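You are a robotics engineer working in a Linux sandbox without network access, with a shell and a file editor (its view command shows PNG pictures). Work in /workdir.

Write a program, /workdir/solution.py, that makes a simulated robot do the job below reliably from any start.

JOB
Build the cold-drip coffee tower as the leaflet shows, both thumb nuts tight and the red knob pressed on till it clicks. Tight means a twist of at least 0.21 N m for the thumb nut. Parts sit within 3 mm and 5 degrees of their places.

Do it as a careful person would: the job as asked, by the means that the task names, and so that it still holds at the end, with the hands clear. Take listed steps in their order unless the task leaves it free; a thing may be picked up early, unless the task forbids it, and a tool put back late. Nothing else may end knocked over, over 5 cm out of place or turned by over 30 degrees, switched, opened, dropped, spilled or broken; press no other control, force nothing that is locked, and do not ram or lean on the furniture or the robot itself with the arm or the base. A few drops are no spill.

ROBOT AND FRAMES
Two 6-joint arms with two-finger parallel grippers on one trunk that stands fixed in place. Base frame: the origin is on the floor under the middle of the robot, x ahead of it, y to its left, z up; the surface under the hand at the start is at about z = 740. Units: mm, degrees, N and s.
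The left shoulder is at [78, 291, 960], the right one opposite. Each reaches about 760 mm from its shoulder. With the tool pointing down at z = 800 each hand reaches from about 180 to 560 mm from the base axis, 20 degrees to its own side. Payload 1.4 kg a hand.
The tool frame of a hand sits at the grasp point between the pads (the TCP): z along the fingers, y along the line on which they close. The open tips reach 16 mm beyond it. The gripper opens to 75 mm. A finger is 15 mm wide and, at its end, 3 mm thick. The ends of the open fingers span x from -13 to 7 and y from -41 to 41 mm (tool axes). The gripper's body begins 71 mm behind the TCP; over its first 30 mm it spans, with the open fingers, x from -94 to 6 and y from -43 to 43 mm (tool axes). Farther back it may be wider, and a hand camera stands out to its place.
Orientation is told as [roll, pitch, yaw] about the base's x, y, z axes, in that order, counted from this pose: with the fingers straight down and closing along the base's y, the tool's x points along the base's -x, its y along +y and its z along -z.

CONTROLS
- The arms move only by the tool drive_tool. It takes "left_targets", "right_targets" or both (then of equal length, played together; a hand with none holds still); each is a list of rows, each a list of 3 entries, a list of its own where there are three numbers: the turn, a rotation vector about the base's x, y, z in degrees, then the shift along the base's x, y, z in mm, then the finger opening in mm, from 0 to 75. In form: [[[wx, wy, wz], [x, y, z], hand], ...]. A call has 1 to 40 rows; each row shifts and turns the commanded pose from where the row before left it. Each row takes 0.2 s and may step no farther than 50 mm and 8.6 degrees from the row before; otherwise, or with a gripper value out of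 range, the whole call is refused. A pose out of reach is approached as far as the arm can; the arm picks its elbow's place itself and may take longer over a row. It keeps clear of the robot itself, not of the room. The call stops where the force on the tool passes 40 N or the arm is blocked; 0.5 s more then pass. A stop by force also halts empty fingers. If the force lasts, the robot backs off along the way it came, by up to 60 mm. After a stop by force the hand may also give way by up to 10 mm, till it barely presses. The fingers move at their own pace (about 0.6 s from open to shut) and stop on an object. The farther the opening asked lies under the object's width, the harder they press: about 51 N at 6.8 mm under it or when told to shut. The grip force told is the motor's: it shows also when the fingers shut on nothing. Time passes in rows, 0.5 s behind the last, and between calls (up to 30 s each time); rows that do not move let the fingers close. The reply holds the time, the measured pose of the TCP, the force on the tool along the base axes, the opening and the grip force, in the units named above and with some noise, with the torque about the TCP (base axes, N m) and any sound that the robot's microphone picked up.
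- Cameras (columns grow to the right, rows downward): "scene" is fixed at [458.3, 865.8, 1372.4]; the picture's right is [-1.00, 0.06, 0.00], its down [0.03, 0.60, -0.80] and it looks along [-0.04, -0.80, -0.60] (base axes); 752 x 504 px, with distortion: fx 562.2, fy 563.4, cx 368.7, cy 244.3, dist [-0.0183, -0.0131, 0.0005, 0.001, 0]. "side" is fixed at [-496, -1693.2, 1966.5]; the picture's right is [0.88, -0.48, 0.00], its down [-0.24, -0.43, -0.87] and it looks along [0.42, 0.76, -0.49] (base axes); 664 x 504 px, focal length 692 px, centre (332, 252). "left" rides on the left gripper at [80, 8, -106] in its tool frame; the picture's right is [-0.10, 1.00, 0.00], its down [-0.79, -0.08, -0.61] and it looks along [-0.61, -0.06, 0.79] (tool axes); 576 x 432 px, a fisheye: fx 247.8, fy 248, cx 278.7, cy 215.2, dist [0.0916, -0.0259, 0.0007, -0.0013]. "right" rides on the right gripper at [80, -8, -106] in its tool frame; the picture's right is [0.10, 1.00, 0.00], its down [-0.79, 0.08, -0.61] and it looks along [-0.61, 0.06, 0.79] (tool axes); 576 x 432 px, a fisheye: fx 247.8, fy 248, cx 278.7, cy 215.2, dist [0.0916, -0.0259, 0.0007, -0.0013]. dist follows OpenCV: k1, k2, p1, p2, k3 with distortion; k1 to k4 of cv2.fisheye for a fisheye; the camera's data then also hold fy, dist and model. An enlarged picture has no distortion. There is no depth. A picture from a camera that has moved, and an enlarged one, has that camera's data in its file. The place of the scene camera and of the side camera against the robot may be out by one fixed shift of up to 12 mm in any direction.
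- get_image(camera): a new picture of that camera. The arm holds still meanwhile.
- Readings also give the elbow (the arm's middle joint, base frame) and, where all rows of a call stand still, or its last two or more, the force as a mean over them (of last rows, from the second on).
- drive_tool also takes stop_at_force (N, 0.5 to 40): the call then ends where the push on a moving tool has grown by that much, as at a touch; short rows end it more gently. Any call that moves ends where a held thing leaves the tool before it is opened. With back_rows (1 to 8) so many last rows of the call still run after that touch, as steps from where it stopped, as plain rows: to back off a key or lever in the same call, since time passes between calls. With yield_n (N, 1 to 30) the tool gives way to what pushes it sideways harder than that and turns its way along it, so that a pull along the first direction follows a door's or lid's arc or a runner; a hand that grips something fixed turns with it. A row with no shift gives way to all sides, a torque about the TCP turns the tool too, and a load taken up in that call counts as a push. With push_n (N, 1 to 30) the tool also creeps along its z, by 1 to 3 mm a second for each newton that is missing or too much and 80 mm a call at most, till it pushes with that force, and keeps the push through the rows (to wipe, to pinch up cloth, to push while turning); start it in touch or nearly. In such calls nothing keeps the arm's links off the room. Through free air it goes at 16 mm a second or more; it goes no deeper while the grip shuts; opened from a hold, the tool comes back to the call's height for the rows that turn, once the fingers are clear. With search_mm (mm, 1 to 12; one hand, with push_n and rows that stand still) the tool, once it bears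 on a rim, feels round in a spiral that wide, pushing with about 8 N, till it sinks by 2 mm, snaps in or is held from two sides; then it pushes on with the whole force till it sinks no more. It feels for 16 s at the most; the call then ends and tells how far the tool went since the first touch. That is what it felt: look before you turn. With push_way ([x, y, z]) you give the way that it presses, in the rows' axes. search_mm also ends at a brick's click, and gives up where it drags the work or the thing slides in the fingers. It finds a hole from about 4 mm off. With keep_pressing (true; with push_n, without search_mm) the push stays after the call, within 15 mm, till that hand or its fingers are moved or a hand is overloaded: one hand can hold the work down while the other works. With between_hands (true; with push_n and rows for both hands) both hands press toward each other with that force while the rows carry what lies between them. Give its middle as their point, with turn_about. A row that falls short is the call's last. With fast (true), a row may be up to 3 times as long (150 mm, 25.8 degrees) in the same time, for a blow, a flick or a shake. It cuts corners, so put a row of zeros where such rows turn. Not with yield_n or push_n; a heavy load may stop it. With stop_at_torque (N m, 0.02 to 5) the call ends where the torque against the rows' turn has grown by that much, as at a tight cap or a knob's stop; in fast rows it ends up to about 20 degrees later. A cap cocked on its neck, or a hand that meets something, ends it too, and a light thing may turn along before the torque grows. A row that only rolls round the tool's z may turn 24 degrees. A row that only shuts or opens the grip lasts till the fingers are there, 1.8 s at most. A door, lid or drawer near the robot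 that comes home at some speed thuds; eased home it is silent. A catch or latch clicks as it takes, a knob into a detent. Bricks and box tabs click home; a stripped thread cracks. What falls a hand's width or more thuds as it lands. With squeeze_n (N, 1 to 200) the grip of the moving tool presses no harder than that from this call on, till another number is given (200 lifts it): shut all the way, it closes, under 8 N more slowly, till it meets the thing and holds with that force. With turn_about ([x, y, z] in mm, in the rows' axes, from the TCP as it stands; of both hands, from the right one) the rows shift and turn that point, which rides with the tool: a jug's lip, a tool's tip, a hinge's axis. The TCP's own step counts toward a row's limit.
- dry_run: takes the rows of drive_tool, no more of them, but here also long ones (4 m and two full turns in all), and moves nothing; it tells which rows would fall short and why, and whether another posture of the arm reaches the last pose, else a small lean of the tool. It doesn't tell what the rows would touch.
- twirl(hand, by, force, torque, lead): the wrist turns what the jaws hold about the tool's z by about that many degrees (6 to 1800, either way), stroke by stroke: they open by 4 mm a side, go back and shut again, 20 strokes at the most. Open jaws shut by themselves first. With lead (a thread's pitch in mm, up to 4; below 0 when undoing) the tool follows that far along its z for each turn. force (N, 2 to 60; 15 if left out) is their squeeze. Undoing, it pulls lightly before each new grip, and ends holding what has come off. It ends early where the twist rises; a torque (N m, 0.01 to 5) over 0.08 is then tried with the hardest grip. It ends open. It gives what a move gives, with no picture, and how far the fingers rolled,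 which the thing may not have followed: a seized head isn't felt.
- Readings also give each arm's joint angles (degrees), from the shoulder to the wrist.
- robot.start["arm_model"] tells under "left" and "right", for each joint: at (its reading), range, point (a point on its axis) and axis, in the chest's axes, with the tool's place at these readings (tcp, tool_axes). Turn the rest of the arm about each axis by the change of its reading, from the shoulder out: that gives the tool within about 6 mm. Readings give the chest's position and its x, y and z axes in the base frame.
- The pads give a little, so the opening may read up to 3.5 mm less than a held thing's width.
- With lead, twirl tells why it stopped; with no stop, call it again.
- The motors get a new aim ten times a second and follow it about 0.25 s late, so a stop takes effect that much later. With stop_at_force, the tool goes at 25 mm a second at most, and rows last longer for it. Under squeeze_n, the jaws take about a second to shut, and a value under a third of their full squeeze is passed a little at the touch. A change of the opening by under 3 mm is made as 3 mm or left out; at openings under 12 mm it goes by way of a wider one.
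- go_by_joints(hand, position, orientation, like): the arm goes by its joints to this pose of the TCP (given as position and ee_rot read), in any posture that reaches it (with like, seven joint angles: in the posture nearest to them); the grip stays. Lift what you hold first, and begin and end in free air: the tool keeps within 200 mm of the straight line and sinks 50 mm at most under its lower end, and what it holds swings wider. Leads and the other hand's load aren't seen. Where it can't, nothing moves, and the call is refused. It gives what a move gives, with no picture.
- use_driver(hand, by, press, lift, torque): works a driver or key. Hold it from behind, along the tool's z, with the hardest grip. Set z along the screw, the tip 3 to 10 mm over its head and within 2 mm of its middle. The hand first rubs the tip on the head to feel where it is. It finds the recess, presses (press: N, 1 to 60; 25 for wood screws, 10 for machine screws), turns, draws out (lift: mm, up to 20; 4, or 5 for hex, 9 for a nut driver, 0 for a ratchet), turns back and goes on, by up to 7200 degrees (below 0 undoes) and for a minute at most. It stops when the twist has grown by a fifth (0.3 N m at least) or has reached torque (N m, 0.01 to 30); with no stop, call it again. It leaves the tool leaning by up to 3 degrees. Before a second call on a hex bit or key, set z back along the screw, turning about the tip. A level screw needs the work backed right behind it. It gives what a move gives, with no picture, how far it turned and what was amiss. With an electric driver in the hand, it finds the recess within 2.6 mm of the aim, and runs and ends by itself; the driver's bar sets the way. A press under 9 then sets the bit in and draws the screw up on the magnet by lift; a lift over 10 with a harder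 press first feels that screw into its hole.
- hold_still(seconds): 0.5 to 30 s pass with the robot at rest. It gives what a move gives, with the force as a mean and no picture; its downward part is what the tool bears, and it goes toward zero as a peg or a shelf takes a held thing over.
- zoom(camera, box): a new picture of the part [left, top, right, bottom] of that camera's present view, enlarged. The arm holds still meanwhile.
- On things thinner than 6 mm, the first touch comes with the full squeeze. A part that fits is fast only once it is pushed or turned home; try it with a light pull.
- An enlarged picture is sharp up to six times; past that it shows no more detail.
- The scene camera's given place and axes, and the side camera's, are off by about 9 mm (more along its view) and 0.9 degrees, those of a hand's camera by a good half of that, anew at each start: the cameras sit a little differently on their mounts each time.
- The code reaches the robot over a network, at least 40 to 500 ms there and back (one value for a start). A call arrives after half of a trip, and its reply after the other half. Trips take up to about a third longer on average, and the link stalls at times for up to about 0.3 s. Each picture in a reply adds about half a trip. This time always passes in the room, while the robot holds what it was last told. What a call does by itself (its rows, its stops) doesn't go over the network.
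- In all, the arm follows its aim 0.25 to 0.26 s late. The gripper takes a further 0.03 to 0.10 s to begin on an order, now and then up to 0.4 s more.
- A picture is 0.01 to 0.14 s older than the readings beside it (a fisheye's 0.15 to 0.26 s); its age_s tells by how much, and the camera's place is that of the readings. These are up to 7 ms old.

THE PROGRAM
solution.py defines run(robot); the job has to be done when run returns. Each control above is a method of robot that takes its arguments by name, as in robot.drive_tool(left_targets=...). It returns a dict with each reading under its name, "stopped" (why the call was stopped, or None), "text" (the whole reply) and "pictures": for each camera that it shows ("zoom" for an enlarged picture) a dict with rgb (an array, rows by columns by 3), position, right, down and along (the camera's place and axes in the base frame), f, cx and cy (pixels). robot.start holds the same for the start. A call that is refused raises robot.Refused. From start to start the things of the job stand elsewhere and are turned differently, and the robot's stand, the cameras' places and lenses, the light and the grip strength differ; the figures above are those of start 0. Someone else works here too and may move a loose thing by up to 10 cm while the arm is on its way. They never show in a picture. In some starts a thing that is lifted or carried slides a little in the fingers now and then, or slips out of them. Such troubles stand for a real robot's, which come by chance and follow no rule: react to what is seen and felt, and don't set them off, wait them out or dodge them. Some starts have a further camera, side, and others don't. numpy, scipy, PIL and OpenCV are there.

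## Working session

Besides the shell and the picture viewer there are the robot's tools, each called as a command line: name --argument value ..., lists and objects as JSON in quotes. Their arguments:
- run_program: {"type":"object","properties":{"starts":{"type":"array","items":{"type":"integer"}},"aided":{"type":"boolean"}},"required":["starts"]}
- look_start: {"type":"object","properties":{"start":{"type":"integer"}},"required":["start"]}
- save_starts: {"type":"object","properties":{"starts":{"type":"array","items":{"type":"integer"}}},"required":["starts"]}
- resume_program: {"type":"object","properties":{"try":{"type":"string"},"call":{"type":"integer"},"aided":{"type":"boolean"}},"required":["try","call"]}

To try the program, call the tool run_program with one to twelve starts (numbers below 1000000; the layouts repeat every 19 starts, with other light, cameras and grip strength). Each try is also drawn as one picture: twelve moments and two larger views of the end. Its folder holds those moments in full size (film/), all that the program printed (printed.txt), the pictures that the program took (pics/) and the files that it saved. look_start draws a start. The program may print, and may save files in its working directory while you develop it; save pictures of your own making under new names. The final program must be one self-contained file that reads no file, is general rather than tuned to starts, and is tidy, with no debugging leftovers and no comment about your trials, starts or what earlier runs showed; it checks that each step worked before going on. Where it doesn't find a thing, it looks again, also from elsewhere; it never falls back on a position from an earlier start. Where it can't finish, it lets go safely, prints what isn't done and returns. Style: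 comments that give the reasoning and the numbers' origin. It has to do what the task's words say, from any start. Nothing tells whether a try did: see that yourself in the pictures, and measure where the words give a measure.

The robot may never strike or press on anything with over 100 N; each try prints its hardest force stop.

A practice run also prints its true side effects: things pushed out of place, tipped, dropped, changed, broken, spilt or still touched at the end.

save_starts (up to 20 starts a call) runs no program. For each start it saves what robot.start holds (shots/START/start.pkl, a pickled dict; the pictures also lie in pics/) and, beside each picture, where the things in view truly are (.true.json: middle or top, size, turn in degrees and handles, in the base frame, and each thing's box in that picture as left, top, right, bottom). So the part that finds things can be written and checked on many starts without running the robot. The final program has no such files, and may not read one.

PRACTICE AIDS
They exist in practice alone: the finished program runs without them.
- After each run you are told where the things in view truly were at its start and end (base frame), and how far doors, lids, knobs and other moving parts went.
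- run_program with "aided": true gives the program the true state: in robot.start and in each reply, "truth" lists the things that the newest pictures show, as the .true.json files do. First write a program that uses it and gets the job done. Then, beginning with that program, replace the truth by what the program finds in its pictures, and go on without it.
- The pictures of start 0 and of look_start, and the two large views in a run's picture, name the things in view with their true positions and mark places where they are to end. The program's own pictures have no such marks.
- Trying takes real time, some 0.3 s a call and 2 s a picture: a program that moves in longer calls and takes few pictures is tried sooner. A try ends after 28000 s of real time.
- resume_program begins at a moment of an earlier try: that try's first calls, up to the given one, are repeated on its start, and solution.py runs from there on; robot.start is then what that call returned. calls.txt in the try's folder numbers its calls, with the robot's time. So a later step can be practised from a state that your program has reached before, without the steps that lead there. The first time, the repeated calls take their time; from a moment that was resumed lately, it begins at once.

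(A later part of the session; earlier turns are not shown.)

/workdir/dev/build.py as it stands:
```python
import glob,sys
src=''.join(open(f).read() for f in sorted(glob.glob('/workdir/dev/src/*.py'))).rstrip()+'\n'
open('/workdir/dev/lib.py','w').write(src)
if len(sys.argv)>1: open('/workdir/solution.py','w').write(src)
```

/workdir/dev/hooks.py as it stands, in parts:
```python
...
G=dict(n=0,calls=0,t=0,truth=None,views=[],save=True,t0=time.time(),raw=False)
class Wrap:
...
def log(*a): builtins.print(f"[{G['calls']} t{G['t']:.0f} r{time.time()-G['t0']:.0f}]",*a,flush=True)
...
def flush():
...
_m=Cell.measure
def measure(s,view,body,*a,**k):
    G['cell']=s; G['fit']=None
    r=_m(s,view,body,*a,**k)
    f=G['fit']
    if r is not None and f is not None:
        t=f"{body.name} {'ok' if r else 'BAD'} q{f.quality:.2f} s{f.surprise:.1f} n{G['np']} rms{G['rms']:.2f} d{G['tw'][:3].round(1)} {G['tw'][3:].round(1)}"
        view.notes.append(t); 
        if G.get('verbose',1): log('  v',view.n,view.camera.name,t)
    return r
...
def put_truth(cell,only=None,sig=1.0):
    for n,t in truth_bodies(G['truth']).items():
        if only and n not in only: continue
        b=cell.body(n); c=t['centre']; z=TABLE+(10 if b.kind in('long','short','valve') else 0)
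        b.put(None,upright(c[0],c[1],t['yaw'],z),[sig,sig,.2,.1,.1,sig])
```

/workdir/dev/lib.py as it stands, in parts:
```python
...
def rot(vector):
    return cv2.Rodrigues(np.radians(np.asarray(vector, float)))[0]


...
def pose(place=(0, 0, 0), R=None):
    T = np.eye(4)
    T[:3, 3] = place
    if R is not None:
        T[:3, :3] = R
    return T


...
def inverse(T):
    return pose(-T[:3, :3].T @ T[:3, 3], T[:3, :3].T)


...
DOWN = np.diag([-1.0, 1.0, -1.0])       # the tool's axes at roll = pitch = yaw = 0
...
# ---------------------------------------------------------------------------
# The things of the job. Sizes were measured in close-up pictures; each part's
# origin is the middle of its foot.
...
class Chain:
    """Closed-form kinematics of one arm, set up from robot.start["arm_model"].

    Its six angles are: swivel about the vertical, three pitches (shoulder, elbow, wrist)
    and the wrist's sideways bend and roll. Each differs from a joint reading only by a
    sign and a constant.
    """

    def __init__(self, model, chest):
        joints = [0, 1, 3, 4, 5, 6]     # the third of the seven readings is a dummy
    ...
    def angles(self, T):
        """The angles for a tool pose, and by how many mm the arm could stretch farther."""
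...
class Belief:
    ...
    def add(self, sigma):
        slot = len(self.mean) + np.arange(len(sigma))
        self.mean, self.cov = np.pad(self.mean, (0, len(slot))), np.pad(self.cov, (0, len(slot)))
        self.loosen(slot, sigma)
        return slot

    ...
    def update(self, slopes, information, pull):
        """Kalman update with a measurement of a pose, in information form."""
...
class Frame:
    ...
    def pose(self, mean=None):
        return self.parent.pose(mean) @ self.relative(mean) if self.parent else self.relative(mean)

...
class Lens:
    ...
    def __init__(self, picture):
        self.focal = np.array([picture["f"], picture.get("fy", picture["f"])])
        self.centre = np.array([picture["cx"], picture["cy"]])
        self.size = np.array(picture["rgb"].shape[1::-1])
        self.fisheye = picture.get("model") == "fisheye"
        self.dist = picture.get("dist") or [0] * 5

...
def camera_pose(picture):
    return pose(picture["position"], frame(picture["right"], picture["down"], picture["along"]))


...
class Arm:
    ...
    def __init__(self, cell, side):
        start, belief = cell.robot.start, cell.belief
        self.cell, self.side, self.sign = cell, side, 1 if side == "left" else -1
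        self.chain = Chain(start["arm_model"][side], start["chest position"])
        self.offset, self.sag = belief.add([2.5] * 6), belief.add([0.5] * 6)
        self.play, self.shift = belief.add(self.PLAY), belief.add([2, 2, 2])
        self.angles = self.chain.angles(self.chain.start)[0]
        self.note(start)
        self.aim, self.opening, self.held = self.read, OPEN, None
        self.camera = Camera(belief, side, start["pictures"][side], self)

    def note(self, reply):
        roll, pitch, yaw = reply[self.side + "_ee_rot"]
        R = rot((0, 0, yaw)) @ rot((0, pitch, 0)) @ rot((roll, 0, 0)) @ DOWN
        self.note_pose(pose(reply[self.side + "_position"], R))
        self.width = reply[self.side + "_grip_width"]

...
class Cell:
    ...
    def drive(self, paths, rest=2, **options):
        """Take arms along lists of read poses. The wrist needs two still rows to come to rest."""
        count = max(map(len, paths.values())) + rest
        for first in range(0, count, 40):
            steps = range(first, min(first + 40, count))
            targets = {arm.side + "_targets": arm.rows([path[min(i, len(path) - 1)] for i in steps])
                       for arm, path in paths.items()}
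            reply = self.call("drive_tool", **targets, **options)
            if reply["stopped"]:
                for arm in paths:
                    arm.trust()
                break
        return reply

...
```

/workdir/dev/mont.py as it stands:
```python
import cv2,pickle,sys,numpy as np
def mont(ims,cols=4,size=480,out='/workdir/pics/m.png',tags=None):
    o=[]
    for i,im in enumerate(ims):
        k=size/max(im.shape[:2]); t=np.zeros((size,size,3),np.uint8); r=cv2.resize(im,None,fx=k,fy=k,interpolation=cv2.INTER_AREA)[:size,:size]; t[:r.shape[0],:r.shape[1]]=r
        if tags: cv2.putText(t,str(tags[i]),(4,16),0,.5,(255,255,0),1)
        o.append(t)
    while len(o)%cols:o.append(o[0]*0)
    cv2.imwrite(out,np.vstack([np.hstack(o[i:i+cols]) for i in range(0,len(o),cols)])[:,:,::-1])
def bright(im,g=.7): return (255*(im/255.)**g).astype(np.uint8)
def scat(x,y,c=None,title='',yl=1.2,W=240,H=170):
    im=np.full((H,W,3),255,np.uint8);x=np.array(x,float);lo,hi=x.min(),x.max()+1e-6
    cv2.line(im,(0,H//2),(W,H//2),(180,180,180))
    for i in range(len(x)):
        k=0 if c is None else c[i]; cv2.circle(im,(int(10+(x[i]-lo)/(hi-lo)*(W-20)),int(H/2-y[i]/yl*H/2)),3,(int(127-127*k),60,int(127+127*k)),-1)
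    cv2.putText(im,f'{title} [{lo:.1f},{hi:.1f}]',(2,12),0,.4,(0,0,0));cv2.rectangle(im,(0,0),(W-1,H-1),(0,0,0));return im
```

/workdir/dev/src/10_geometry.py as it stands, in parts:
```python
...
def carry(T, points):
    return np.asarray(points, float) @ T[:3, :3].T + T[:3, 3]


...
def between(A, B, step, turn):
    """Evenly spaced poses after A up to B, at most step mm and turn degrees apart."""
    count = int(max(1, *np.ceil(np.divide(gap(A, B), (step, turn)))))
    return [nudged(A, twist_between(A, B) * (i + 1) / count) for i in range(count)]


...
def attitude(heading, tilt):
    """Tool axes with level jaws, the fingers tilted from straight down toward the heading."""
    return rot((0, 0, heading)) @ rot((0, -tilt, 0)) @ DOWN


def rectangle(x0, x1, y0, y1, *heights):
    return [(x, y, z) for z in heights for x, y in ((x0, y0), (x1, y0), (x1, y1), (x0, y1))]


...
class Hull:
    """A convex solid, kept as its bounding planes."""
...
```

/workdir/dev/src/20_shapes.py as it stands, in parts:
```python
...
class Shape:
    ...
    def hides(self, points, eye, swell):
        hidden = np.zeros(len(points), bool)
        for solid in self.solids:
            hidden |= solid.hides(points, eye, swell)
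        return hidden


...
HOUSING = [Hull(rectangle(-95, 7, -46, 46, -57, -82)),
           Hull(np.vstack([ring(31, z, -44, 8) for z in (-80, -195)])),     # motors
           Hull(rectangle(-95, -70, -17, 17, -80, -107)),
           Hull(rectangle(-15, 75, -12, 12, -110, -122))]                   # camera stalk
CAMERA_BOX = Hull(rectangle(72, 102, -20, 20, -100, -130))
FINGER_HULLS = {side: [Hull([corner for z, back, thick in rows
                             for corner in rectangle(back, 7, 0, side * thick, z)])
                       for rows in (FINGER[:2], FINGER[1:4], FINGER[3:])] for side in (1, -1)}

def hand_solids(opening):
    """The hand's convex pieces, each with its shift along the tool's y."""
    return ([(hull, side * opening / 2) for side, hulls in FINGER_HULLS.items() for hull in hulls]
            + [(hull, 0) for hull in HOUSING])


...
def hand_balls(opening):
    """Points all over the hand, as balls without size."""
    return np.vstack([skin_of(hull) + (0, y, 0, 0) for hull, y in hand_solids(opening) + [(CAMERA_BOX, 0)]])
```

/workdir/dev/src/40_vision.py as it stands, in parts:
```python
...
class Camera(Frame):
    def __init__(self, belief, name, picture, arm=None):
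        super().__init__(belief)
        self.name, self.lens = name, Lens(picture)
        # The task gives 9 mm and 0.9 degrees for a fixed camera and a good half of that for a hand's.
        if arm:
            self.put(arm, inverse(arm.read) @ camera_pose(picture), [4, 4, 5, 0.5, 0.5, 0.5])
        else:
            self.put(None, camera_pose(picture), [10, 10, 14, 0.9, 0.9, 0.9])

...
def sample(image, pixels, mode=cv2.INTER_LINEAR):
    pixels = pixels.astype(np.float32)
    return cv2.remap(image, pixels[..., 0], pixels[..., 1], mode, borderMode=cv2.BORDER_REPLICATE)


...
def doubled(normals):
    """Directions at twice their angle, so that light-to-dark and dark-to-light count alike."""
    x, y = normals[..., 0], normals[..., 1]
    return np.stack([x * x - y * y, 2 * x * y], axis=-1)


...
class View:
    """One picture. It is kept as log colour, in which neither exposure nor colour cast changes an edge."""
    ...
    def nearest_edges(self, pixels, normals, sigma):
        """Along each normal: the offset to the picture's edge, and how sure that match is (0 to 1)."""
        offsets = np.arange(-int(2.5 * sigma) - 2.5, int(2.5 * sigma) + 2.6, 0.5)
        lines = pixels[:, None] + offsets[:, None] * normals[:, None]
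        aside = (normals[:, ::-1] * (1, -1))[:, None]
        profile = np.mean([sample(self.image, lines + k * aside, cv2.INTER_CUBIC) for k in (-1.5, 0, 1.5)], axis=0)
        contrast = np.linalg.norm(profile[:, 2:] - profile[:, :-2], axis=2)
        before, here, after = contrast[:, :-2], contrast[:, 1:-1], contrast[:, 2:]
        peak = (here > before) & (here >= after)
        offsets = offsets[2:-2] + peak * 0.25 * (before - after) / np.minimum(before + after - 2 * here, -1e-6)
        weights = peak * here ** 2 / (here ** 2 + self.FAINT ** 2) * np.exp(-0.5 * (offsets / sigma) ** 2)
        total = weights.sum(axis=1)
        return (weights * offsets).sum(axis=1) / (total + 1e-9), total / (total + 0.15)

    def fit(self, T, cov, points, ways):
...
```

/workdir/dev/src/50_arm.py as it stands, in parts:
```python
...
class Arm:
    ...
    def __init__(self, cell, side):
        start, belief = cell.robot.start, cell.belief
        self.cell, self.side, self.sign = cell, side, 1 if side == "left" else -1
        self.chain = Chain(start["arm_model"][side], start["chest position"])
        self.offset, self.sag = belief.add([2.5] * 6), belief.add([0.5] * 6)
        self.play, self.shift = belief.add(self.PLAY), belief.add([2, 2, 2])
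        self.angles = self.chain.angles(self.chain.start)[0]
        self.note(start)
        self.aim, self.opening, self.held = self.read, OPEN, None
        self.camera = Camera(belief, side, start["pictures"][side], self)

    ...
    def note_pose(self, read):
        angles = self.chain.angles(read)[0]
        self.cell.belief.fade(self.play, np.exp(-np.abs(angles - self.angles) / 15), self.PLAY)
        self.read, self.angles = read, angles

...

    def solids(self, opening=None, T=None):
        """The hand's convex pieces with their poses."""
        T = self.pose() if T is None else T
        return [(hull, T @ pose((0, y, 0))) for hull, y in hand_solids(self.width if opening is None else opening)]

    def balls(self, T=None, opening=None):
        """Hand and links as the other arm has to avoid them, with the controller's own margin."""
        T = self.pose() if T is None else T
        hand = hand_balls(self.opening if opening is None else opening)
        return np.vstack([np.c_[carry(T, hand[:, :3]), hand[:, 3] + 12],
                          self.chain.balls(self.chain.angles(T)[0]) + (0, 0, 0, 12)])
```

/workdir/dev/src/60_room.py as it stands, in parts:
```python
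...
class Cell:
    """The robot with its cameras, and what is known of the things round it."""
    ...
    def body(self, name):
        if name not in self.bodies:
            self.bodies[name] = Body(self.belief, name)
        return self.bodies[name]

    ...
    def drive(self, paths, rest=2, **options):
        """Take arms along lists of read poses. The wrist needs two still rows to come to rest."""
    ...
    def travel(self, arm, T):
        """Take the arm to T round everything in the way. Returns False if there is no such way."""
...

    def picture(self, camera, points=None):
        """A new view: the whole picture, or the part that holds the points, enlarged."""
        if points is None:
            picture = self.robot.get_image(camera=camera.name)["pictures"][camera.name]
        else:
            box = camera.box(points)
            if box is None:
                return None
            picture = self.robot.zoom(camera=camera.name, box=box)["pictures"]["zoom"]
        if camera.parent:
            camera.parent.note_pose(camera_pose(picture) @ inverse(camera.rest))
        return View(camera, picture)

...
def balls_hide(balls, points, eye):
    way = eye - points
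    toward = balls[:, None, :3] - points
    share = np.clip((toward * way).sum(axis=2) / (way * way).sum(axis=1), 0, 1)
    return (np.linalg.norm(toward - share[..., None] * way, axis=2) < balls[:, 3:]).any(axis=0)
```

```bash
cd /workdir && sed -i 's/picture.get("dist") or \[0\] \* 5/picture.get("dist", np.zeros(5))/' dev/src/40_vision.py && python3 dev/build.py
cat > dev/mock.py <<'E'
"""kinematic stand-in for the robot (no physics, blank pictures)"""
import pickle,json,sys,os,glob,runpy
sys.path.insert(0,'/workdir/dev')
from lib import *
from scipy.spatial.transform import Rotation as Rot
class Mock:
    class Refused(Exception): pass
    def __init__(s,n):
        s.start=pickle.load(open(f'/workdir/shots/{n}/start.pkl','rb'));s.t=0
        s.start['truth']=json.load(open(f'/workdir/shots/{n}/pics/000_scene.true.json'))['things']
        for c in('left','right','side'):
            for t in json.load(open(f'/workdir/shots/{n}/pics/000_{c}.true.json'))['things']:
                if t['centre'] not in [u['centre'] for u in s.start['truth']]: s.start['truth'].append(t)
        s.T={k:Chain(s.start['arm_model'][k],s.start['chest position']).start for k in('left','right')};s.w=dict(left=75,right=75)
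        s.M={k:inverse(s.T[k])@camera_pose(s.start['pictures'][k]) for k in s.T}
    def reply(s):
        r=dict(t=s.t,stopped=None,text='')
        for k,T in s.T.items():
            r.update({k+'_position':T[:3,3].round(1),k+'_ee_rot':Rot.from_matrix(T[:3,:3]@DOWN).as_euler('xyz',degrees=True).round(1),k+'_grip_width':s.w[k],k+'_contact_force':[0,0,0],k+'_torque':[0,0,0],k+'_grip_force':0})
        return r
    def drive_tool(s,**kw):
        for k in s.T:
            rows=kw.get(k+'_targets',[]);assert len(rows)<=40
            for w,d,g in rows:
                assert np.linalg.norm(w)<=8.6 and np.linalg.norm(d)<=50 and 0<=g<=75,(w,d,g)
                s.T[k]=pose(s.T[k][:3,3]+d,rot(w)@s.T[k][:3,:3]);s.w[k]=g
        s.t+=.2*len(kw.get('left_targets') or kw['right_targets'])+.6
        return s.reply()
    def get_image(s,camera):
        p=dict(s.start['pictures'][camera])
        if camera in s.T:
            C=s.T[camera]@s.M[camera];p.update(position=C[:3,3],right=C[:3,0],down=C[:3,1],along=C[:3,2])
        return dict(pictures={camera:p})
    def zoom(s,camera,box): return dict(pictures=dict(zoom=s.get_image(camera)['pictures'][camera]))
if __name__=='__main__':
    os.makedirs('/tmp/mock',exist_ok=True);os.chdir('/tmp/mock')
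    runpy.run_path('/workdir/solution.py')['run'](Mock(int(sys.argv[1])))
E
python3 dev/mock.py 0 2>&1 | tail -30
```

```text
[6 t4 r0] left offset [-0.9   1.98  0.36  0.68 -0.29 -0.25] mount [-0.36  0.96  0.26  0.05  0.    0.01]
[6 t4 r0] right [22.42  0.63 77.88 93.5   0.34  2.39] 8.266458477083603
[8 t6 r0]   v 5 right base BAD q0.41 s2.5 n432 rms0.97 d[ 23.3 -20.   -2.9] [-2.5 -0.   0.5]
[9 t6 r1]   v 6 right base BAD q0.41 s2.5 n432 rms0.97 d[ 23.3 -20.   -2.9] [-2.5 -0.   0.5]
[9 t6 r1] right offset [0. 0. 0. 0. 0. 0.] mount [0. 0. 0. 0. 0. 0.]
[9 t6 r1] left [-22.85  -2.26  69.27  75.7   -7.55 -11.09] 26.06824175985942
[11 t8 r1]   v 7 left base ok q0.56 s3.1 n268 rms0.70 d[ 4.4 11.9  3. ] [ 1.2 -0.4 -0.3]
[12 t8 r1]   v 8 left base ok q0.58 s0.9 n268 rms0.67 d[-0.   0.3 -0.1] [ 0.1  0.  -0.1]
[12 t8 r1] left offset [-0.7   1.7   0.73  1.44 -0.   -0.22] mount [-0.04  2.77 -0.04  0.19  0.19  0.15]
[12 t8 r1] right [23.78 -0.21 69.61 76.39  7.85 11.36] 25.37583007510345
[14 t10 r1]   v 9 right base BAD q0.43 s6.7 n369 rms0.94 d[-100.5  -53.    -6.1] [-1.2  7.8 12.4]
[15 t10 r1]   v 10 right base BAD q0.43 s6.7 n369 rms0.94 d[-100.5  -53.    -6.1] [-1.2  7.8 12.4]
[15 t10 r1] right offset [0. 0. 0. 0. 0. 0.] mount [0. 0. 0. 0. 0. 0.]
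[15 t10 r1] left [25.61 -0.96 74.45 88.74  6.25 24.44] 13.030541940985628
[17 t13 r1]   v 11 left base ok q0.55 s4.1 n120 rms0.73 d[ 0.6 21.8  4.9] [ 1.2 -0.4  1.6]
[18 t13 r1]   v 12 left base BAD q0.55 s1.2 n496 rms0.68 d[-0.4  0.1 -0.3] [-0.2 -0.   0.2]
[18 t13 r1] left offset [-0.98  2.2   0.18  1.19 -0.85  0.56] mount [ 1.32  1.94 -1.37  0.63 -0.42 -0.33]
[18 t13 r1] right [-24.82   0.74  75.48  90.11  -6.24 -24.07] 11.651578886433356
[20 t16 r1]   v 13 right base BAD q0.44 s5.7 n496 rms0.98 d[-25.9 -99.5 -82.9] [-9.2 -2.2  8.2]
[21 t16 r1]   v 14 right base BAD q0.44 s5.7 n496 rms0.98 d[-25.9 -99.5 -82.9] [-9.2 -2.2  8.2]
[21 t16 r1] right offset [0. 0. 0. 0. 0. 0.] mount [0. 0. 0. 0. 0. 0.]
[21 t16 r1] left [ 17.88 -15.5   84.26  91.94  27.19  56.34] 9.83167838024167
[23 t19 r1]   v 15 left base BAD q0.54 s2.0 n440 rms0.77 d[ 0.3 -8.7 -3. ] [-0.8  0.1 -0.3]
[24 t19 r1]   v 16 left base BAD q0.54 s2.0 n440 rms0.77 d[ 0.3 -8.7 -3. ] [-0.8  0.1 -0.3]
[24 t19 r1] left offset [-0.98  2.2   0.18  1.19 -0.85  0.56] mount [ 1.32  1.94 -1.37  0.63 -0.42 -0.33]
[24 t19 r1] right [-16.57 -13.46  84.79  93.3  -26.08 -57.99] 8.462773049844174
[26 t21 r1]   v 17 right base BAD q0.40 s5.5 n412 rms1.08 d[-32.4 108.5  27.8] [ 6.   2.8 -2.4]
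[27 t21 r1]   v 18 right base BAD q0.40 s5.5 n412 rms1.08 d[-32.4 108.5  27.8] [ 6.   2.8 -2.4]
[27 t21 r1] right offset [0. 0. 0. 0. 0. 0.] mount [0. 0. 0. 0. 0. 0.]
[28 t21 r1]   v 19 scene base ok q0.82 s0.7 n434 rms0.35 d[ 0.6 -0.  -0.4] [-0.  -0.   0.1]
```

```bash
cd /workdir && python3 - <<'E'
p='/workdir/dev/src/40_vision.py';s=open(p).read()
s=s.replace('''        weights = peak * here ** 2 / (here ** 2 + self.FAINT ** 2) * np.exp(-0.5 * (offsets / sigma) ** 2)
        total = weights.sum(axis=1)
        return (weights * offsets).sum(axis=1) / (total + 1e-9), total / (total + 0.15)
''','''        parallel = (sample(self.field, lines[:, 2:-2]) * doubled(normals)[:, None]).sum(axis=2)
        weights = peak * np.maximum(parallel, 0) * np.exp(-0.5 * (offsets / sigma) ** 2)
        total = weights.sum(axis=1)
        return (weights * offsets).sum(axis=1) / (total + 1e-9), np.minimum(total / 0.5, 1)
''')
open(p,'w').write(s)
E
python3 dev/build.py; python3 dev/mock.py 0 2>&1 | grep ' v ' | cut -c1-70
```

```text
[2 t2 r0]   v 1 scene base ok q0.87 s1.6 n474 rms0.38 d[ 5.1 10.5 -6.1
[3 t2 r0]   v 2 scene base ok q0.87 s0.9 n433 rms0.38 d[ 1.5 -0.1 -0.9
[5 t4 r0]   v 3 left base BAD q0.37 s1.1 n474 rms0.79 d[-0.9 14.7 18.9
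[6 t4 r0]   v 4 left base BAD q0.37 s1.1 n474 rms0.79 d[-0.9 14.7 18.9
[8 t6 r0]   v 5 right base BAD q0.31 s6.0 n431 rms0.79 d[ 60.8  73.3 -
[9 t6 r1]   v 6 right base BAD q0.31 s6.0 n431 rms0.79 d[ 60.8  73.3 -
[11 t8 r1]   v 7 left base BAD q0.30 s4.8 n274 rms0.68 d[ 79.3 -10.   
[12 t8 r1]   v 8 left base BAD q0.30 s4.8 n274 rms0.68 d[ 79.3 -10.   
[14 t10 r1]   v 9 right base BAD q0.21 s6.5 n371 rms0.85 d[-96.6 -63.6
[15 t10 r1]   v 10 right base BAD q0.21 s6.5 n371 rms0.85 d[-96.6 -63.
[17 t13 r1]   v 11 left base BAD q0.21 s2.6 n487 rms0.84 d[-30.5 -52.9
[18 t13 r1]   v 12 left base BAD q0.21 s2.6 n487 rms0.84 d[-30.5 -52.9
[20 t16 r1]   v 13 right base BAD q0.28 s5.3 n497 rms0.84 d[ -15.7 -10
[21 t16 r1]   v 14 right base BAD q0.28 s5.3 n497 rms0.84 d[ -15.7 -10
[23 t19 r1]   v 15 left base BAD q0.30 s6.4 n437 rms0.79 d[15.7 30.2 8
[24 t19 r1]   v 16 left base BAD q0.30 s6.4 n437 rms0.79 d[15.7 30.2 8
[26 t21 r1]   v 17 right base BAD q0.32 s6.5 n413 rms0.90 d[-40.8 113.
[27 t21 r2]   v 18 right base BAD q0.32 s6.5 n413 rms0.90 d[-40.8 113.
[28 t21 r2]   v 19 scene base ok q0.87 s0.5 n433 rms0.37 d[ 0.7 -0.  -
```

run_program --starts '[0,2]' --aided true

```text
start 0: the program ran to its end; ended at 30 s after 34 calls; force stops 0; side effects: none; picture: runs/011_start0/film.png
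truly, at the start (base frame, mm): dripper base middle [381.0, 41.0, 852.0], turned -92.0 degrees; long spacer middle [570.0, 311.0, 800.0], turned -67.0 degrees; short spacer middle [609.0, 219.0, 785.0], turned -67.0 degrees; walnut shelf middle [433.0, 332.0, 746.0], turned -93.0 degrees; long spacer middle [589.0, 265.0, 800.0], turned -67.0 degrees; short spacer middle [628.0, 173.0, 785.0], turned -67.0 degrees; walnut shelf middle [212.0, 304.0, 746.0], turned 80.0 degrees; coffee carafe middle [263.0, 16.0, 777.0], turned 3.0 degrees; filter cup middle [350.0, -361.0, 773.0], turned -100.0 degrees; mesh filter middle [255.0, -249.0, 754.0], turned -115.0 degrees; shower disc middle [488.0, -273.0, 748.0], turned -101.0 degrees; seat collar middle [476.0, -358.0, 748.0], turned -3.0 degrees; water reservoir middle [442.0, -139.0, 779.0], turned -32.0 degrees; valve rod middle [648.0, 127.0, 799.0], turned -67.0 degrees; reservoir lid middle [339.0, -104.0, 748.0], turned 123.0 degrees; thumb nut middle [660.0, 437.0, 747.0], turned 158.0 degrees
truly, at the end (base frame, mm): dripper base middle [381.0, 41.0, 852.0], turned -92.0 degrees; long spacer middle [570.0, 311.0, 800.0], turned -67.0 degrees; short spacer middle [609.0, 219.0, 785.0], turned -67.0 degrees; walnut shelf middle [433.0, 332.0, 746.0], turned -93.0 degrees; long spacer middle [589.0, 265.0, 800.0], turned -67.0 degrees; short spacer middle [628.0, 173.0, 785.0], turned -67.0 degrees; walnut shelf middle [212.0, 304.0, 746.0], turned 80.0 degrees; coffee carafe middle [263.0, 16.0, 777.0], turned 3.0 degrees; filter cup middle [350.0, -361.0, 773.0], turned -100.0 degrees; mesh filter middle [255.0, -249.0, 754.0], turned -115.0 degrees; shower disc middle [488.0, -273.0, 748.0], turned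 -101.0 degrees; seat collar middle [476.0, -358.0, 748.0], turned -3.0 degrees; water reservoir middle [442.0, -139.0, 779.0], turned -32.0 degrees; valve rod middle [648.0, 127.0, 799.0], turned -67.0 degrees; reservoir lid middle [339.0, -104.0, 748.0], turned 123.0 degrees; thumb nut middle [660.0, 437.0, 747.0], turned 158.0 degrees
d[-1.4  0.1  0.9] [0.2 0.  0.3]
[3 t2 r3] left [-22.43   0.64  77.87  93.5   -0.34  -2.41] 8.274141841815378
[5 t4 r6]   v 3 left base ok q0.77 s1.0 n488 rms0.57 d[-9.7 -0.8 -5.4] [-1.5  0.2  0.9]
[6 t4 r7]   v 4 left base ok q0.69 s3.6 n696 rms0.71 d[-0.2  0.9  0.2] [ 0.3 -0.2 -0. ]
[6 t4 r7] left offset [-2.58  0.16 -0.29 -0.88 -0.53 -1.95] mount [-0.35  0.35 -4.61 -0.03  0.22  0.08]
[6 t4 r7] right [22.42  0.63 77.88 93.5   0.34  2.39] 8.266458477083603
[8 t7 r9]   v 5 right base ok q0.76 s2.4 n455 rms0.72 d[ 11.2  -9.3 -16.1] [ 1.  -2.4  5.6]
[9 t7 r10]   v 6 right base ok q0.72 s2.4 n654 rms0.70 d[-1.6 -0.3 -0.1] [ 0.1  0.2 -0. ]
[9 t7 r10] right offset [-0.4  -1.03  0.23  1.67 -1.69  5.06] mount [ 0.99  5.89  1.06 -0.72 -0.08  0.15]
[9 t7 r10] left [-21.34  -0.17  69.58  77.43  -7.34  -9.3 ] 24.340824830513583
[11 t9 r13]   v 7 left base ok q0.82 s4.3 n333 rms0.51 d[17.   1.2  4.8] [ 0.  -1.8  0.1]
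[12 t9 r14]   v 8 left base ok q0.70 s1.8 n475 rms0.64 d[ 0.4 -0.2 -0.3] [-0.  0. -0.]
[12 t9 r14] left offset [-0.36  0.78 -0.48 -1.24  0.37  0.75] mount [-3.39  2.7  -6.09  0.11  0.36  0.6 ]
[12 t9 r14] right [23.9   0.69 69.57 74.62  9.34  5.16] 27.147881626028664
[15 t12 r17] right offset [-0.21 -0.87  0.07  1.63 -1.52  6.03] mount [ 2.47  5.63  0.74 -0.67 -0.05  0.15]
[15 t12 r17] left [25.    0.48 75.13 91.7   5.95 22.97] 10.07414334392439
[17 t15 r20]   v 11 left base ok q0.81 s2.9 n482 rms0.46 d[-7.3  0.1 -6.7] [-0.6  0.8  0.5]
[18 t15 r21]   v 12 left base ok q0.88 s3.9 n477 rms0.50 d[ 0.4  0.9 -0.7] [-0.1  0.   0. ]
[18 t15 r21] left offset [ 0.06  1.43 -1.2  -1.02  0.95  1.38] mount [-3.26  1.37 -6.65 -0.16  0.24  0.56]
[18 t15 r21] right [-24.75   1.57  75.55  88.31  -4.8  -30.59] 13.452926250996384
[21 t19 r25] right offset [-0.11 -0.71 -0.11  1.67 -1.43  6.39] mount [ 3.06  5.66  0.6  -0.64 -0.03  0.15]
[21 t19 r25] left [ 16.52 -14.21  85.37  94.44  24.56  56.59] 7.330934113223975
[23 t22 r27]   v 15 left base ok q0.85 s0.9 n427 rms0.54 d[ 1.4 -0.7  0.2] [-0.  -0.1 -0.3]
[24 t22 r28]   v 16 left base ok q0.82 s4.8 n565 rms0.65 d[-0.1  0.9  0.5] [-0.1 -0.2  0.2]
[24 t22 r28] left offset [ 0.17  1.26 -1.2  -1.03  0.95  1.46] mount [-4.1   2.02 -5.91 -0.03  0.22  0.57]
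[24 t22 r28] right [-16.49 -12.64  84.9   91.49 -24.67 -64.43] 10.270903984283194
[27 t25 r31] right offset [-0.16 -0.71 -0.11  1.69 -1.43  6.37] mount [ 3.02  5.68  0.59 -0.64 -0.03  0.15]
[28 t25 r32]   v 19 scene base ok q0.85 s0.5 n435 rms0.37 d[ 0.5 -0.  -0.3] [-0. -0.  0.]

start 2: the program ran to its end; ended at 33 s after 34 calls; force stops 0; side effects: none; picture: runs/011_start2/film.png
truly, at the start (base frame, mm): dripper base middle [395.0, 35.0, 852.0], turned -51.0 degrees; long spacer middle [497.0, 378.0, 800.0], turned -94.0 degrees; short spacer middle [491.0, 279.0, 785.0], turned -94.0 degrees; walnut shelf middle [402.0, 236.0, 746.0], turned -91.0 degrees; long spacer middle [494.0, 329.0, 800.0], turned -94.0 degrees; short spacer middle [488.0, 229.0, 785.0], turned -94.0 degrees; walnut shelf middle [240.0, 265.0, 746.0], turned 65.0 degrees; coffee carafe middle [560.0, -16.0, 777.0], turned 155.0 degrees; filter cup middle [466.0, -162.0, 773.0], turned -111.0 degrees; mesh filter middle [370.0, -267.0, 754.0], turned 126.0 degrees; shower disc middle [269.0, -316.0, 748.0], turned -87.0 degrees; seat collar middle [452.0, -247.0, 748.0], turned -99.0 degrees; water reservoir middle [424.0, -401.0, 779.0], turned 89.0 degrees; valve rod middle [485.0, 179.0, 799.0], turned -94.0 degrees; reservoir lid middle [278.0, -140.0, 748.0], turned -154.0 degrees; thumb nut middle [566.0, 160.0, 747.0], turned -114.0 degrees
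truly, at the end (base frame, mm): dripper base middle [395.0, 35.0, 852.0], turned -51.0 degrees; long spacer middle [497.0, 378.0, 800.0], turned -94.0 degrees; short spacer middle [491.0, 279.0, 785.0], turned -94.0 degrees; walnut shelf middle [402.0, 236.0, 746.0], turned -91.0 degrees; long spacer middle [494.0, 329.0, 800.0], turned -94.0 degrees; short spacer middle [488.0, 229.0, 785.0], turned -94.0 degrees; walnut shelf middle [240.0, 265.0, 746.0], turned 65.0 degrees; coffee carafe middle [560.0, -16.0, 777.0], turned 155.0 degrees; filter cup middle [466.0, -162.0, 773.0], turned -111.0 degrees; mesh filter middle [370.0, -267.0, 754.0], turned 126.0 degrees; shower disc middle [269.0, -316.0, 748.0], turned -87.0 degrees; seat collar middle [452.0, -247.0, 748.0], turned -99.0 degrees; water reservoir middle [424.0, -401.0, 779.0], turned 89.0 degrees; valve rod middle [485.0, 179.0, 799.0], turned -94.0 degrees; reservoir lid middle [278.0, -140.0, 748.0], turned -154.0 degrees; thumb nut middle [566.0, 160.0, 747.0], turned -114.0 degrees
r11]   v 6 right base ok q0.73 s2.9 n569 rms0.64 d[ 0.  -1.1  2.3] [-0.2 -0.3 -0.1]
[9 t8 r11] right offset [-1.87 -0.76  0.42 -1.97  1.07 -0.43] mount [ 3.71 -2.89  3.9  -0.01  0.02 -0.17]
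[9 t8 r11] left [-23.36  -2.64  70.7   77.73  -6.98 -11.16] 24.046552479805214
[11 t11 r13]   v 7 left base ok q0.93 s2.7 n295 rms0.34 d[ 7.2 -7.  -1.3] [-0.6 -0.6 -0. ]
[12 t11 r14]   v 8 left base ok q0.83 s2.2 n370 rms0.47 d[ 0.3  0.4 -0.8] [0.1 0.1 0.1]
[12 t11 r14] left offset [ 0.87  1.06  0.01 -0.87 -0.46  1.68] mount [-4.7   6.4  -3.3   0.06  0.44  0.24]
[12 t11 r14] right [25.76  0.52 69.08 78.48  6.73 11.42] 23.278600033430067
[14 t14 r17]   v 9 right base BAD q0.78 s5.2 n465 rms0.48 d[16.9  0.5 -2.7] [-0.1 -1.4 -0.4]
[15 t14 r18]   v 10 right base BAD q0.69 s5.6 n515 rms0.56 d[16.6 -1.2  1.4] [-0.2 -1.2 -0.4]
[15 t14 r18] right offset [-2.11 -0.63  0.38 -1.99  1.02 -0.19] mount [ 5.17 -2.7   3.66 -0.07 -0.   -0.23]
[15 t14 r18] left [24.05  0.15 74.93 91.14  6.73 22.4 ] 10.631542952004011
[17 t17 r20]   v 11 left base ok q0.90 s2.0 n166 rms0.40 d[-4.7  6.  -5. ] [0.6 0.4 0.2]
[18 t17 r21]   v 12 left base ok q0.93 s3.2 n140 rms0.41 d[ 0.5  0.6 -0.2] [ 0.2 -0.2  0. ]
[18 t17 r21] left offset [ 0.33  1.7  -0.95  0.09 -0.81  1.17] mount [-5.27  5.42 -3.1  -0.31  0.32 -0.01]
[18 t17 r21] right [-22.84   1.54  74.94  92.18  -7.3  -23.78] 9.582974451887878
[20 t21 r24]   v 13 right base ok q0.79 s1.9 n483 rms0.56 d[ 1.2 -9.  -5.9] [-0.4 -0.5  0.5]
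[21 t21 r25]   v 14 right base ok q0.79 s3.2 n477 rms0.67 d[ 1.  -1.5  1.5] [ 0.3 -0.   0.6]
[21 t21 r25] right offset [-2.37 -2.28  1.61 -1.24  1.02  0.11] mount [ 5.37 -1.34  7.   -0.22 -0.05 -0.23]
[21 t21 r25] left [ 16.68 -14.61  85.31  92.95  26.67  57.24] 8.829326387520751
[23 t24 r27]   v 15 left base ok q0.96 s0.9 n175 rms0.39 d[-0.9 -2.6 -0. ] [-0.3  0.  -0.1]
[24 t24 r28]   v 16 left base ok q0.77 s4.7 n247 rms0.61 d[-0.7  1.4  1.8] [ 0.1 -0.3  0.1]
[24 t24 r28] left offset [-0.23  1.25 -0.95  0.35 -0.94  0.9 ] mount [-3.4   4.94 -1.77 -0.13  0.36 -0.01]
[24 t24 r28] right [-14.68 -11.08  82.94  94.85 -27.15 -59.43] 6.911956306588195
[26 t28 r31]   v 17 right base ok q0.86 s1.8 n446 rms0.49 d[-2.7  2.8  3. ] [ 0.5 -0.4  0.3]
[27 t28 r32]   v 18 right base ok q0.69 s3.9 n693 rms0.73 d[-0.1 -0.7  1.2] [ 0.2 -0.2  0.4]
[27 t28 r32] right offset [-1.95 -2.01  1.43 -1.27  1.41  0.35] mount [ 4.19 -3.1   5.66 -0.29 -0.    0.04]
[28 t28 r33]   v 19 scene base ok q0.82 s0.8 n395 rms0.50 d[-0.2  0.2 -0.3] [ 0. -0.  0.]
```

```bash
cd /workdir && sed -i 's|^def log(\*a): builtins.print(\(.*\),\*a,flush=True)|def log(*a):\n    with open("log.txt","a") as f: builtins.print(\1,*a,file=f)|' dev/hooks.py && grep -n -A2 "^def log" dev/hooks.py
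cat > dev/sv.py <<'E'
#!/usr/bin/env python3
"""sv.py RUN n1 n2 ... | a-b : montage of overlay views"""
import sys,glob; sys.path.insert(0,'/workdir/dev')
from mont import *
run=glob.glob(f'/workdir/runs/*{sys.argv[1]}')[-1]; ns=[]
for a in sys.argv[2:]:
    ns+=list(range(int(a.split('-')[0]),int(a.split('-')[1])+1)) if '-' in a else [int(a)]
ims=[cv2.imread(f'{run}/v/{n:03d}.jpg') for n in ns]; ims=[i[:,:,::-1] for i in ims if i is not None]
cols=min(len(ims),3 if len(ims)<=6 else 4); mont(ims,cols=cols,size=576 if cols<=3 else 440)
E
chmod +x dev/sv.py; dev/sv.py 011_start0 2 4 9 10 16 22
```

```text
20:def log(*a):
21-    with open("log.txt","a") as f: builtins.print(f"[{G['calls']} t{G['t']:.0f} r{time.time()-G['t0']:.0f}]",*a,file=f)
22-_vi=View.__init__
```

View /workdir/pics/m.png

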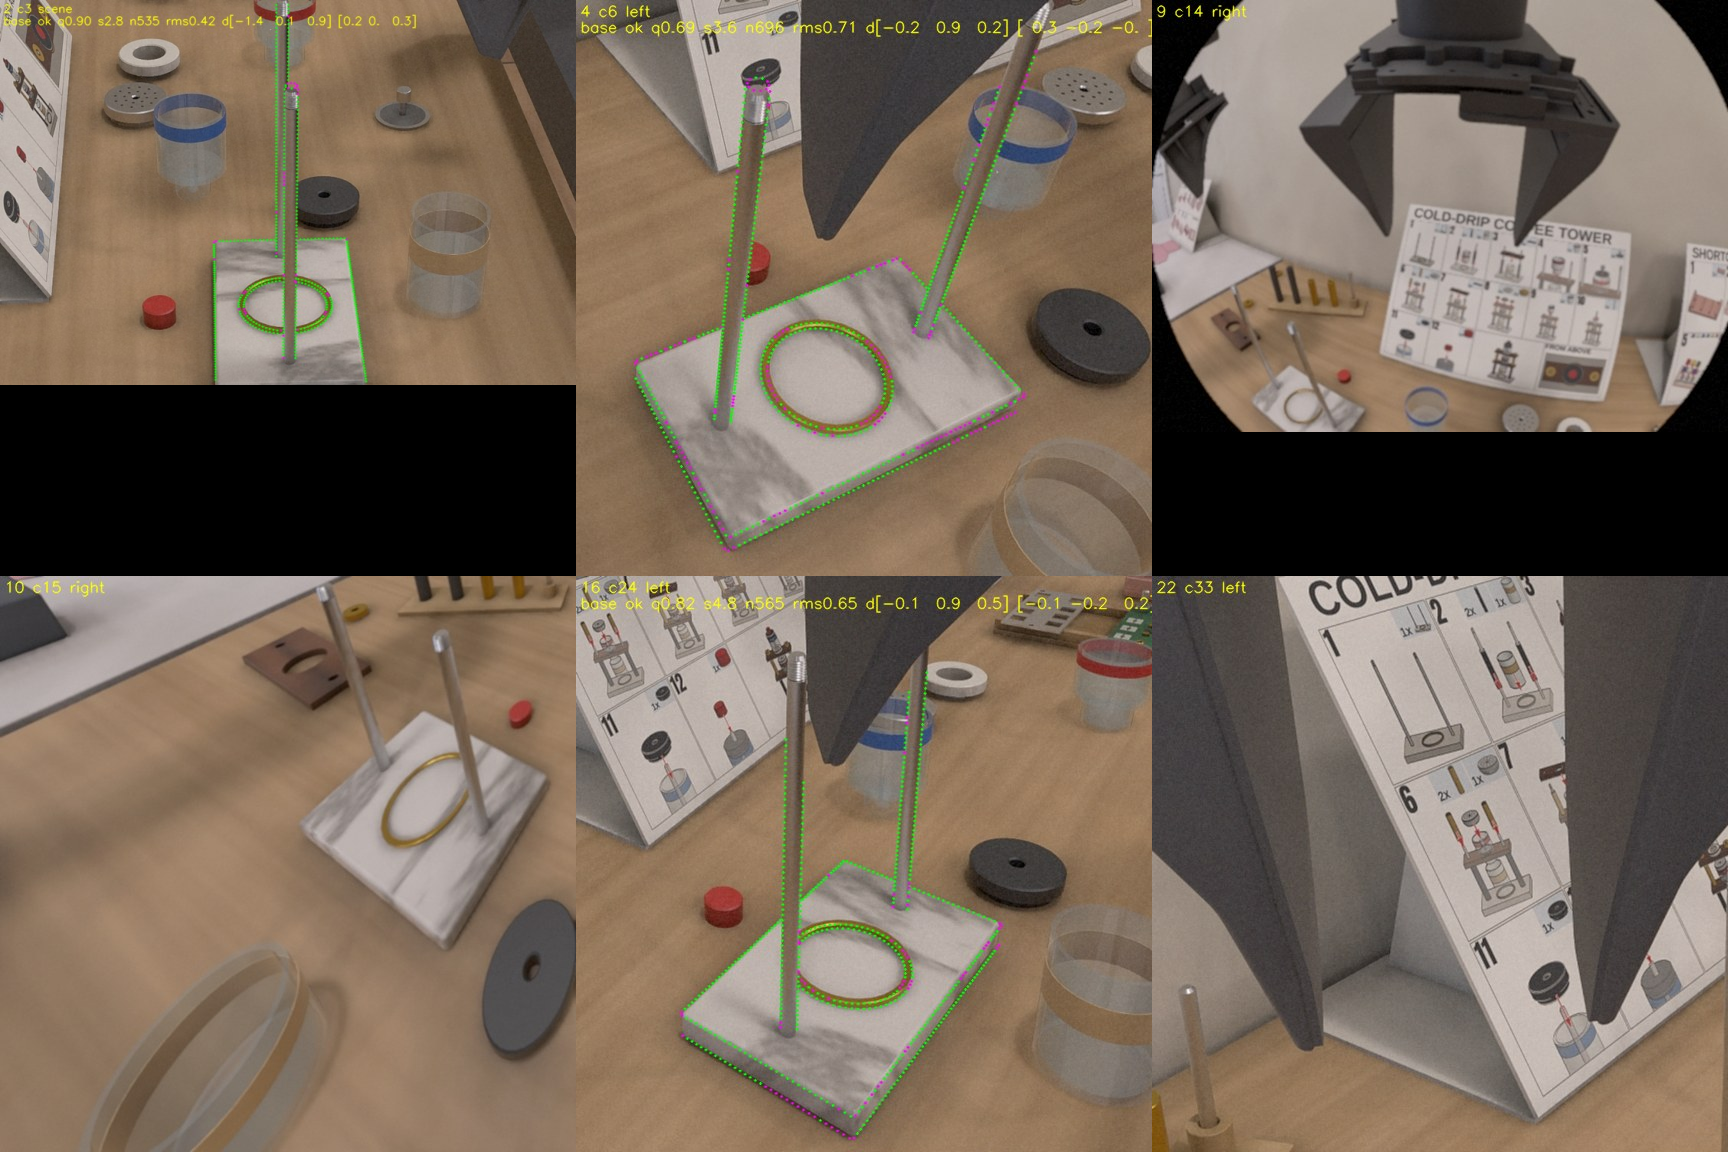

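```bash
cd /workdir && python3 - <<'E'
p='/workdir/dev/src/20_shapes.py';s=open(p).read()
s=s.replace('''           Hull(rectangle(-95, -70, -17, 17, -80, -107)),
           Hull(rectangle(-15, 75, -12, 12, -110, -122))]                   # camera stalk
CAMERA_BOX = Hull(rectangle(72, 102, -20, 20, -100, -130))
''','''           Hull(rectangle(-95, -70, -17, 17, -80, -107))]
CAMERA_MOUNT = [Hull(rectangle(-15, 75, -12, 12, -110, -122)), Hull(rectangle(72, 102, -20, 20, -100, -130))]
''')
s=s.replace('''def hand_solids(opening):
    """The hand's convex pieces, each with its shift along the tool's y."""
    return ([(hull, side * opening / 2) for side, hulls in FINGER_HULLS.items() for hull in hulls]
            + [(hull, 0) for hull in HOUSING])''','''def hand_solids(opening, camera=True):
    """The hand's convex pieces, each with its shift along the tool's y."""
    return ([(hull, side * opening / 2) for side, hulls in FINGER_HULLS.items() for hull in hulls]
            + [(hull, 0) for hull in HOUSING + CAMERA_MOUNT * camera])''')
s=s.replace(" + [(CAMERA_BOX, 0)]","")
open(p,'w').write(s)
p='/workdir/dev/src/50_arm.py';s=open(p).read()
i=s.index("    def solids(");j=s.index("    def balls(")
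s=s[:i]+s[j:]
open(p,'w').write(s)
p='/workdir/dev/src/60_room.py';s=open(p).read()
s=s.replace(" + [(CAMERA_BOX, 0)]","")
i=s.index("    def picture(");j=s.index("    def measure(")
s=s[:i]+'''    def picture(self, camera, box=None):
        """A new view: the camera's whole picture, or a part of it enlarged."""
        if box is None:
            picture = self.robot.get_image(camera=camera.name)["pictures"][camera.name]
        else:
            picture = self.robot.zoom(camera=camera.name, box=box)["pictures"]["zoom"]
        if camera.parent:
            camera.parent.note_pose(camera_pose(picture) @ inverse(camera.rest))
        return View(camera, picture)

    def closeup(self, camera, points):
        box = camera.box(points)
        return self.picture(camera, box) if box else None

    def hidden(self, points, camera, but=None):
        """Which points something hides from the camera. Solids are swollen, as their places are unsure."""
        eye = camera.pose()[:3, 3]
        solids = [(body.shape, body.pose(), 0.8) for body in self.bodies.values() if body is not but]
        solids.append((self.fixtures[0], np.eye(4), -10))
        hidden = np.zeros(len(points), bool)
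        for arm in self.arms:
            T, foreign = arm.pose(), arm is not camera.parent
            solids += [(hull, T @ pose((0, y, 0)), 2 + 2 * foreign) for hull, y in hand_solids(arm.width, foreign)]
            if foreign:
                hidden |= balls_hide(arm.chain.balls(arm.chain.angles(T)[0]), points, eye)
        for solid, T, swell in solids:
            back = inverse(T)
            hidden |= solid.hides(carry(back, points), carry(back, eye), swell)
        return hidden

'''+s[j:]
open(p,'w').write(s)
p='/workdir/dev/src/50_arm.py';s=open(p).read()
s=s.replace("belief.add([2.5] * 6), belief.add([0.5] * 6)","belief.add([2, 2, 2, 2.5, 2.5, 4]), belief.add([0.5] * 6)")
open(p,'w').write(s)
p='/workdir/dev/src/40_vision.py';s=open(p).read()
s=s.replace("[4, 4, 5, 0.5, 0.5, 0.5]","[5, 5, 6, 0.5, 0.5, 0.5]")
open(p,'w').write(s)
E
python3 dev/build.py
cat > solution.py <<'E'
import sys; sys.path.insert(0,'/workdir/dev')
from hooks import *
def run(robot):
    G['raw']=True
    robot=Wrap(robot); cell=Cell(robot); G['cell']=cell
    pickle.dump(robot.start,open('start.pkl','wb'))
    put_truth(cell,['base'],3.); base=cell.body('base')
    cell.drive({a:between(a.aim,pose(np.r_[a.read[:2,3],1050],attitude(0,18)),25,6) for a in cell.arms})
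    for x,y,z,h,t in [(280,170,1030,-15,8),(390,150,1060,0,20),(370,400,1050,0,20),(270,400,1030,-20,6)]:
        for a in cell.arms:
            T=pose((x,a.sign*y,z),attitude(a.sign*h,t))
            if not cell.travel(a,T): log('no way');continue
            G['tag']='fish';v=cell.picture(a.camera);cell.measure(v,base,most=7);flush()
            cx=int(a.camera.lens.centre[0])
            for box in ([cx-175,0,cx+10,185],[cx-10,0,cx+175,185]):
                G['tag']='survey';v=cell.picture(a.camera,box);cell.measure(v,base);flush()
            log(a.side,'offset',cell.belief.mean[a.offset],'mount',cell.belief.mean[a.camera.slot])
    G['tag']='scene';v=cell.picture(cell.scene);cell.measure(v,base);flush()
    G['tag']='fingers'
    for o in (75,30):
        for a in cell.arms: a.opening=o
        cell.drive({a:[a.aim] for a in cell.arms},4)
        for a in cell.arms: cell.closeup(a.camera,carry(a.pose(),rectangle(-25,10,-o/2-16,o/2+16,22,-25)));flush()
E
python3 dev/mock.py 0 2>&1 | tail; grep -c . /tmp/mock/log.txt; grep 'no way' /tmp/mock/log.txt
```

```text
33
```

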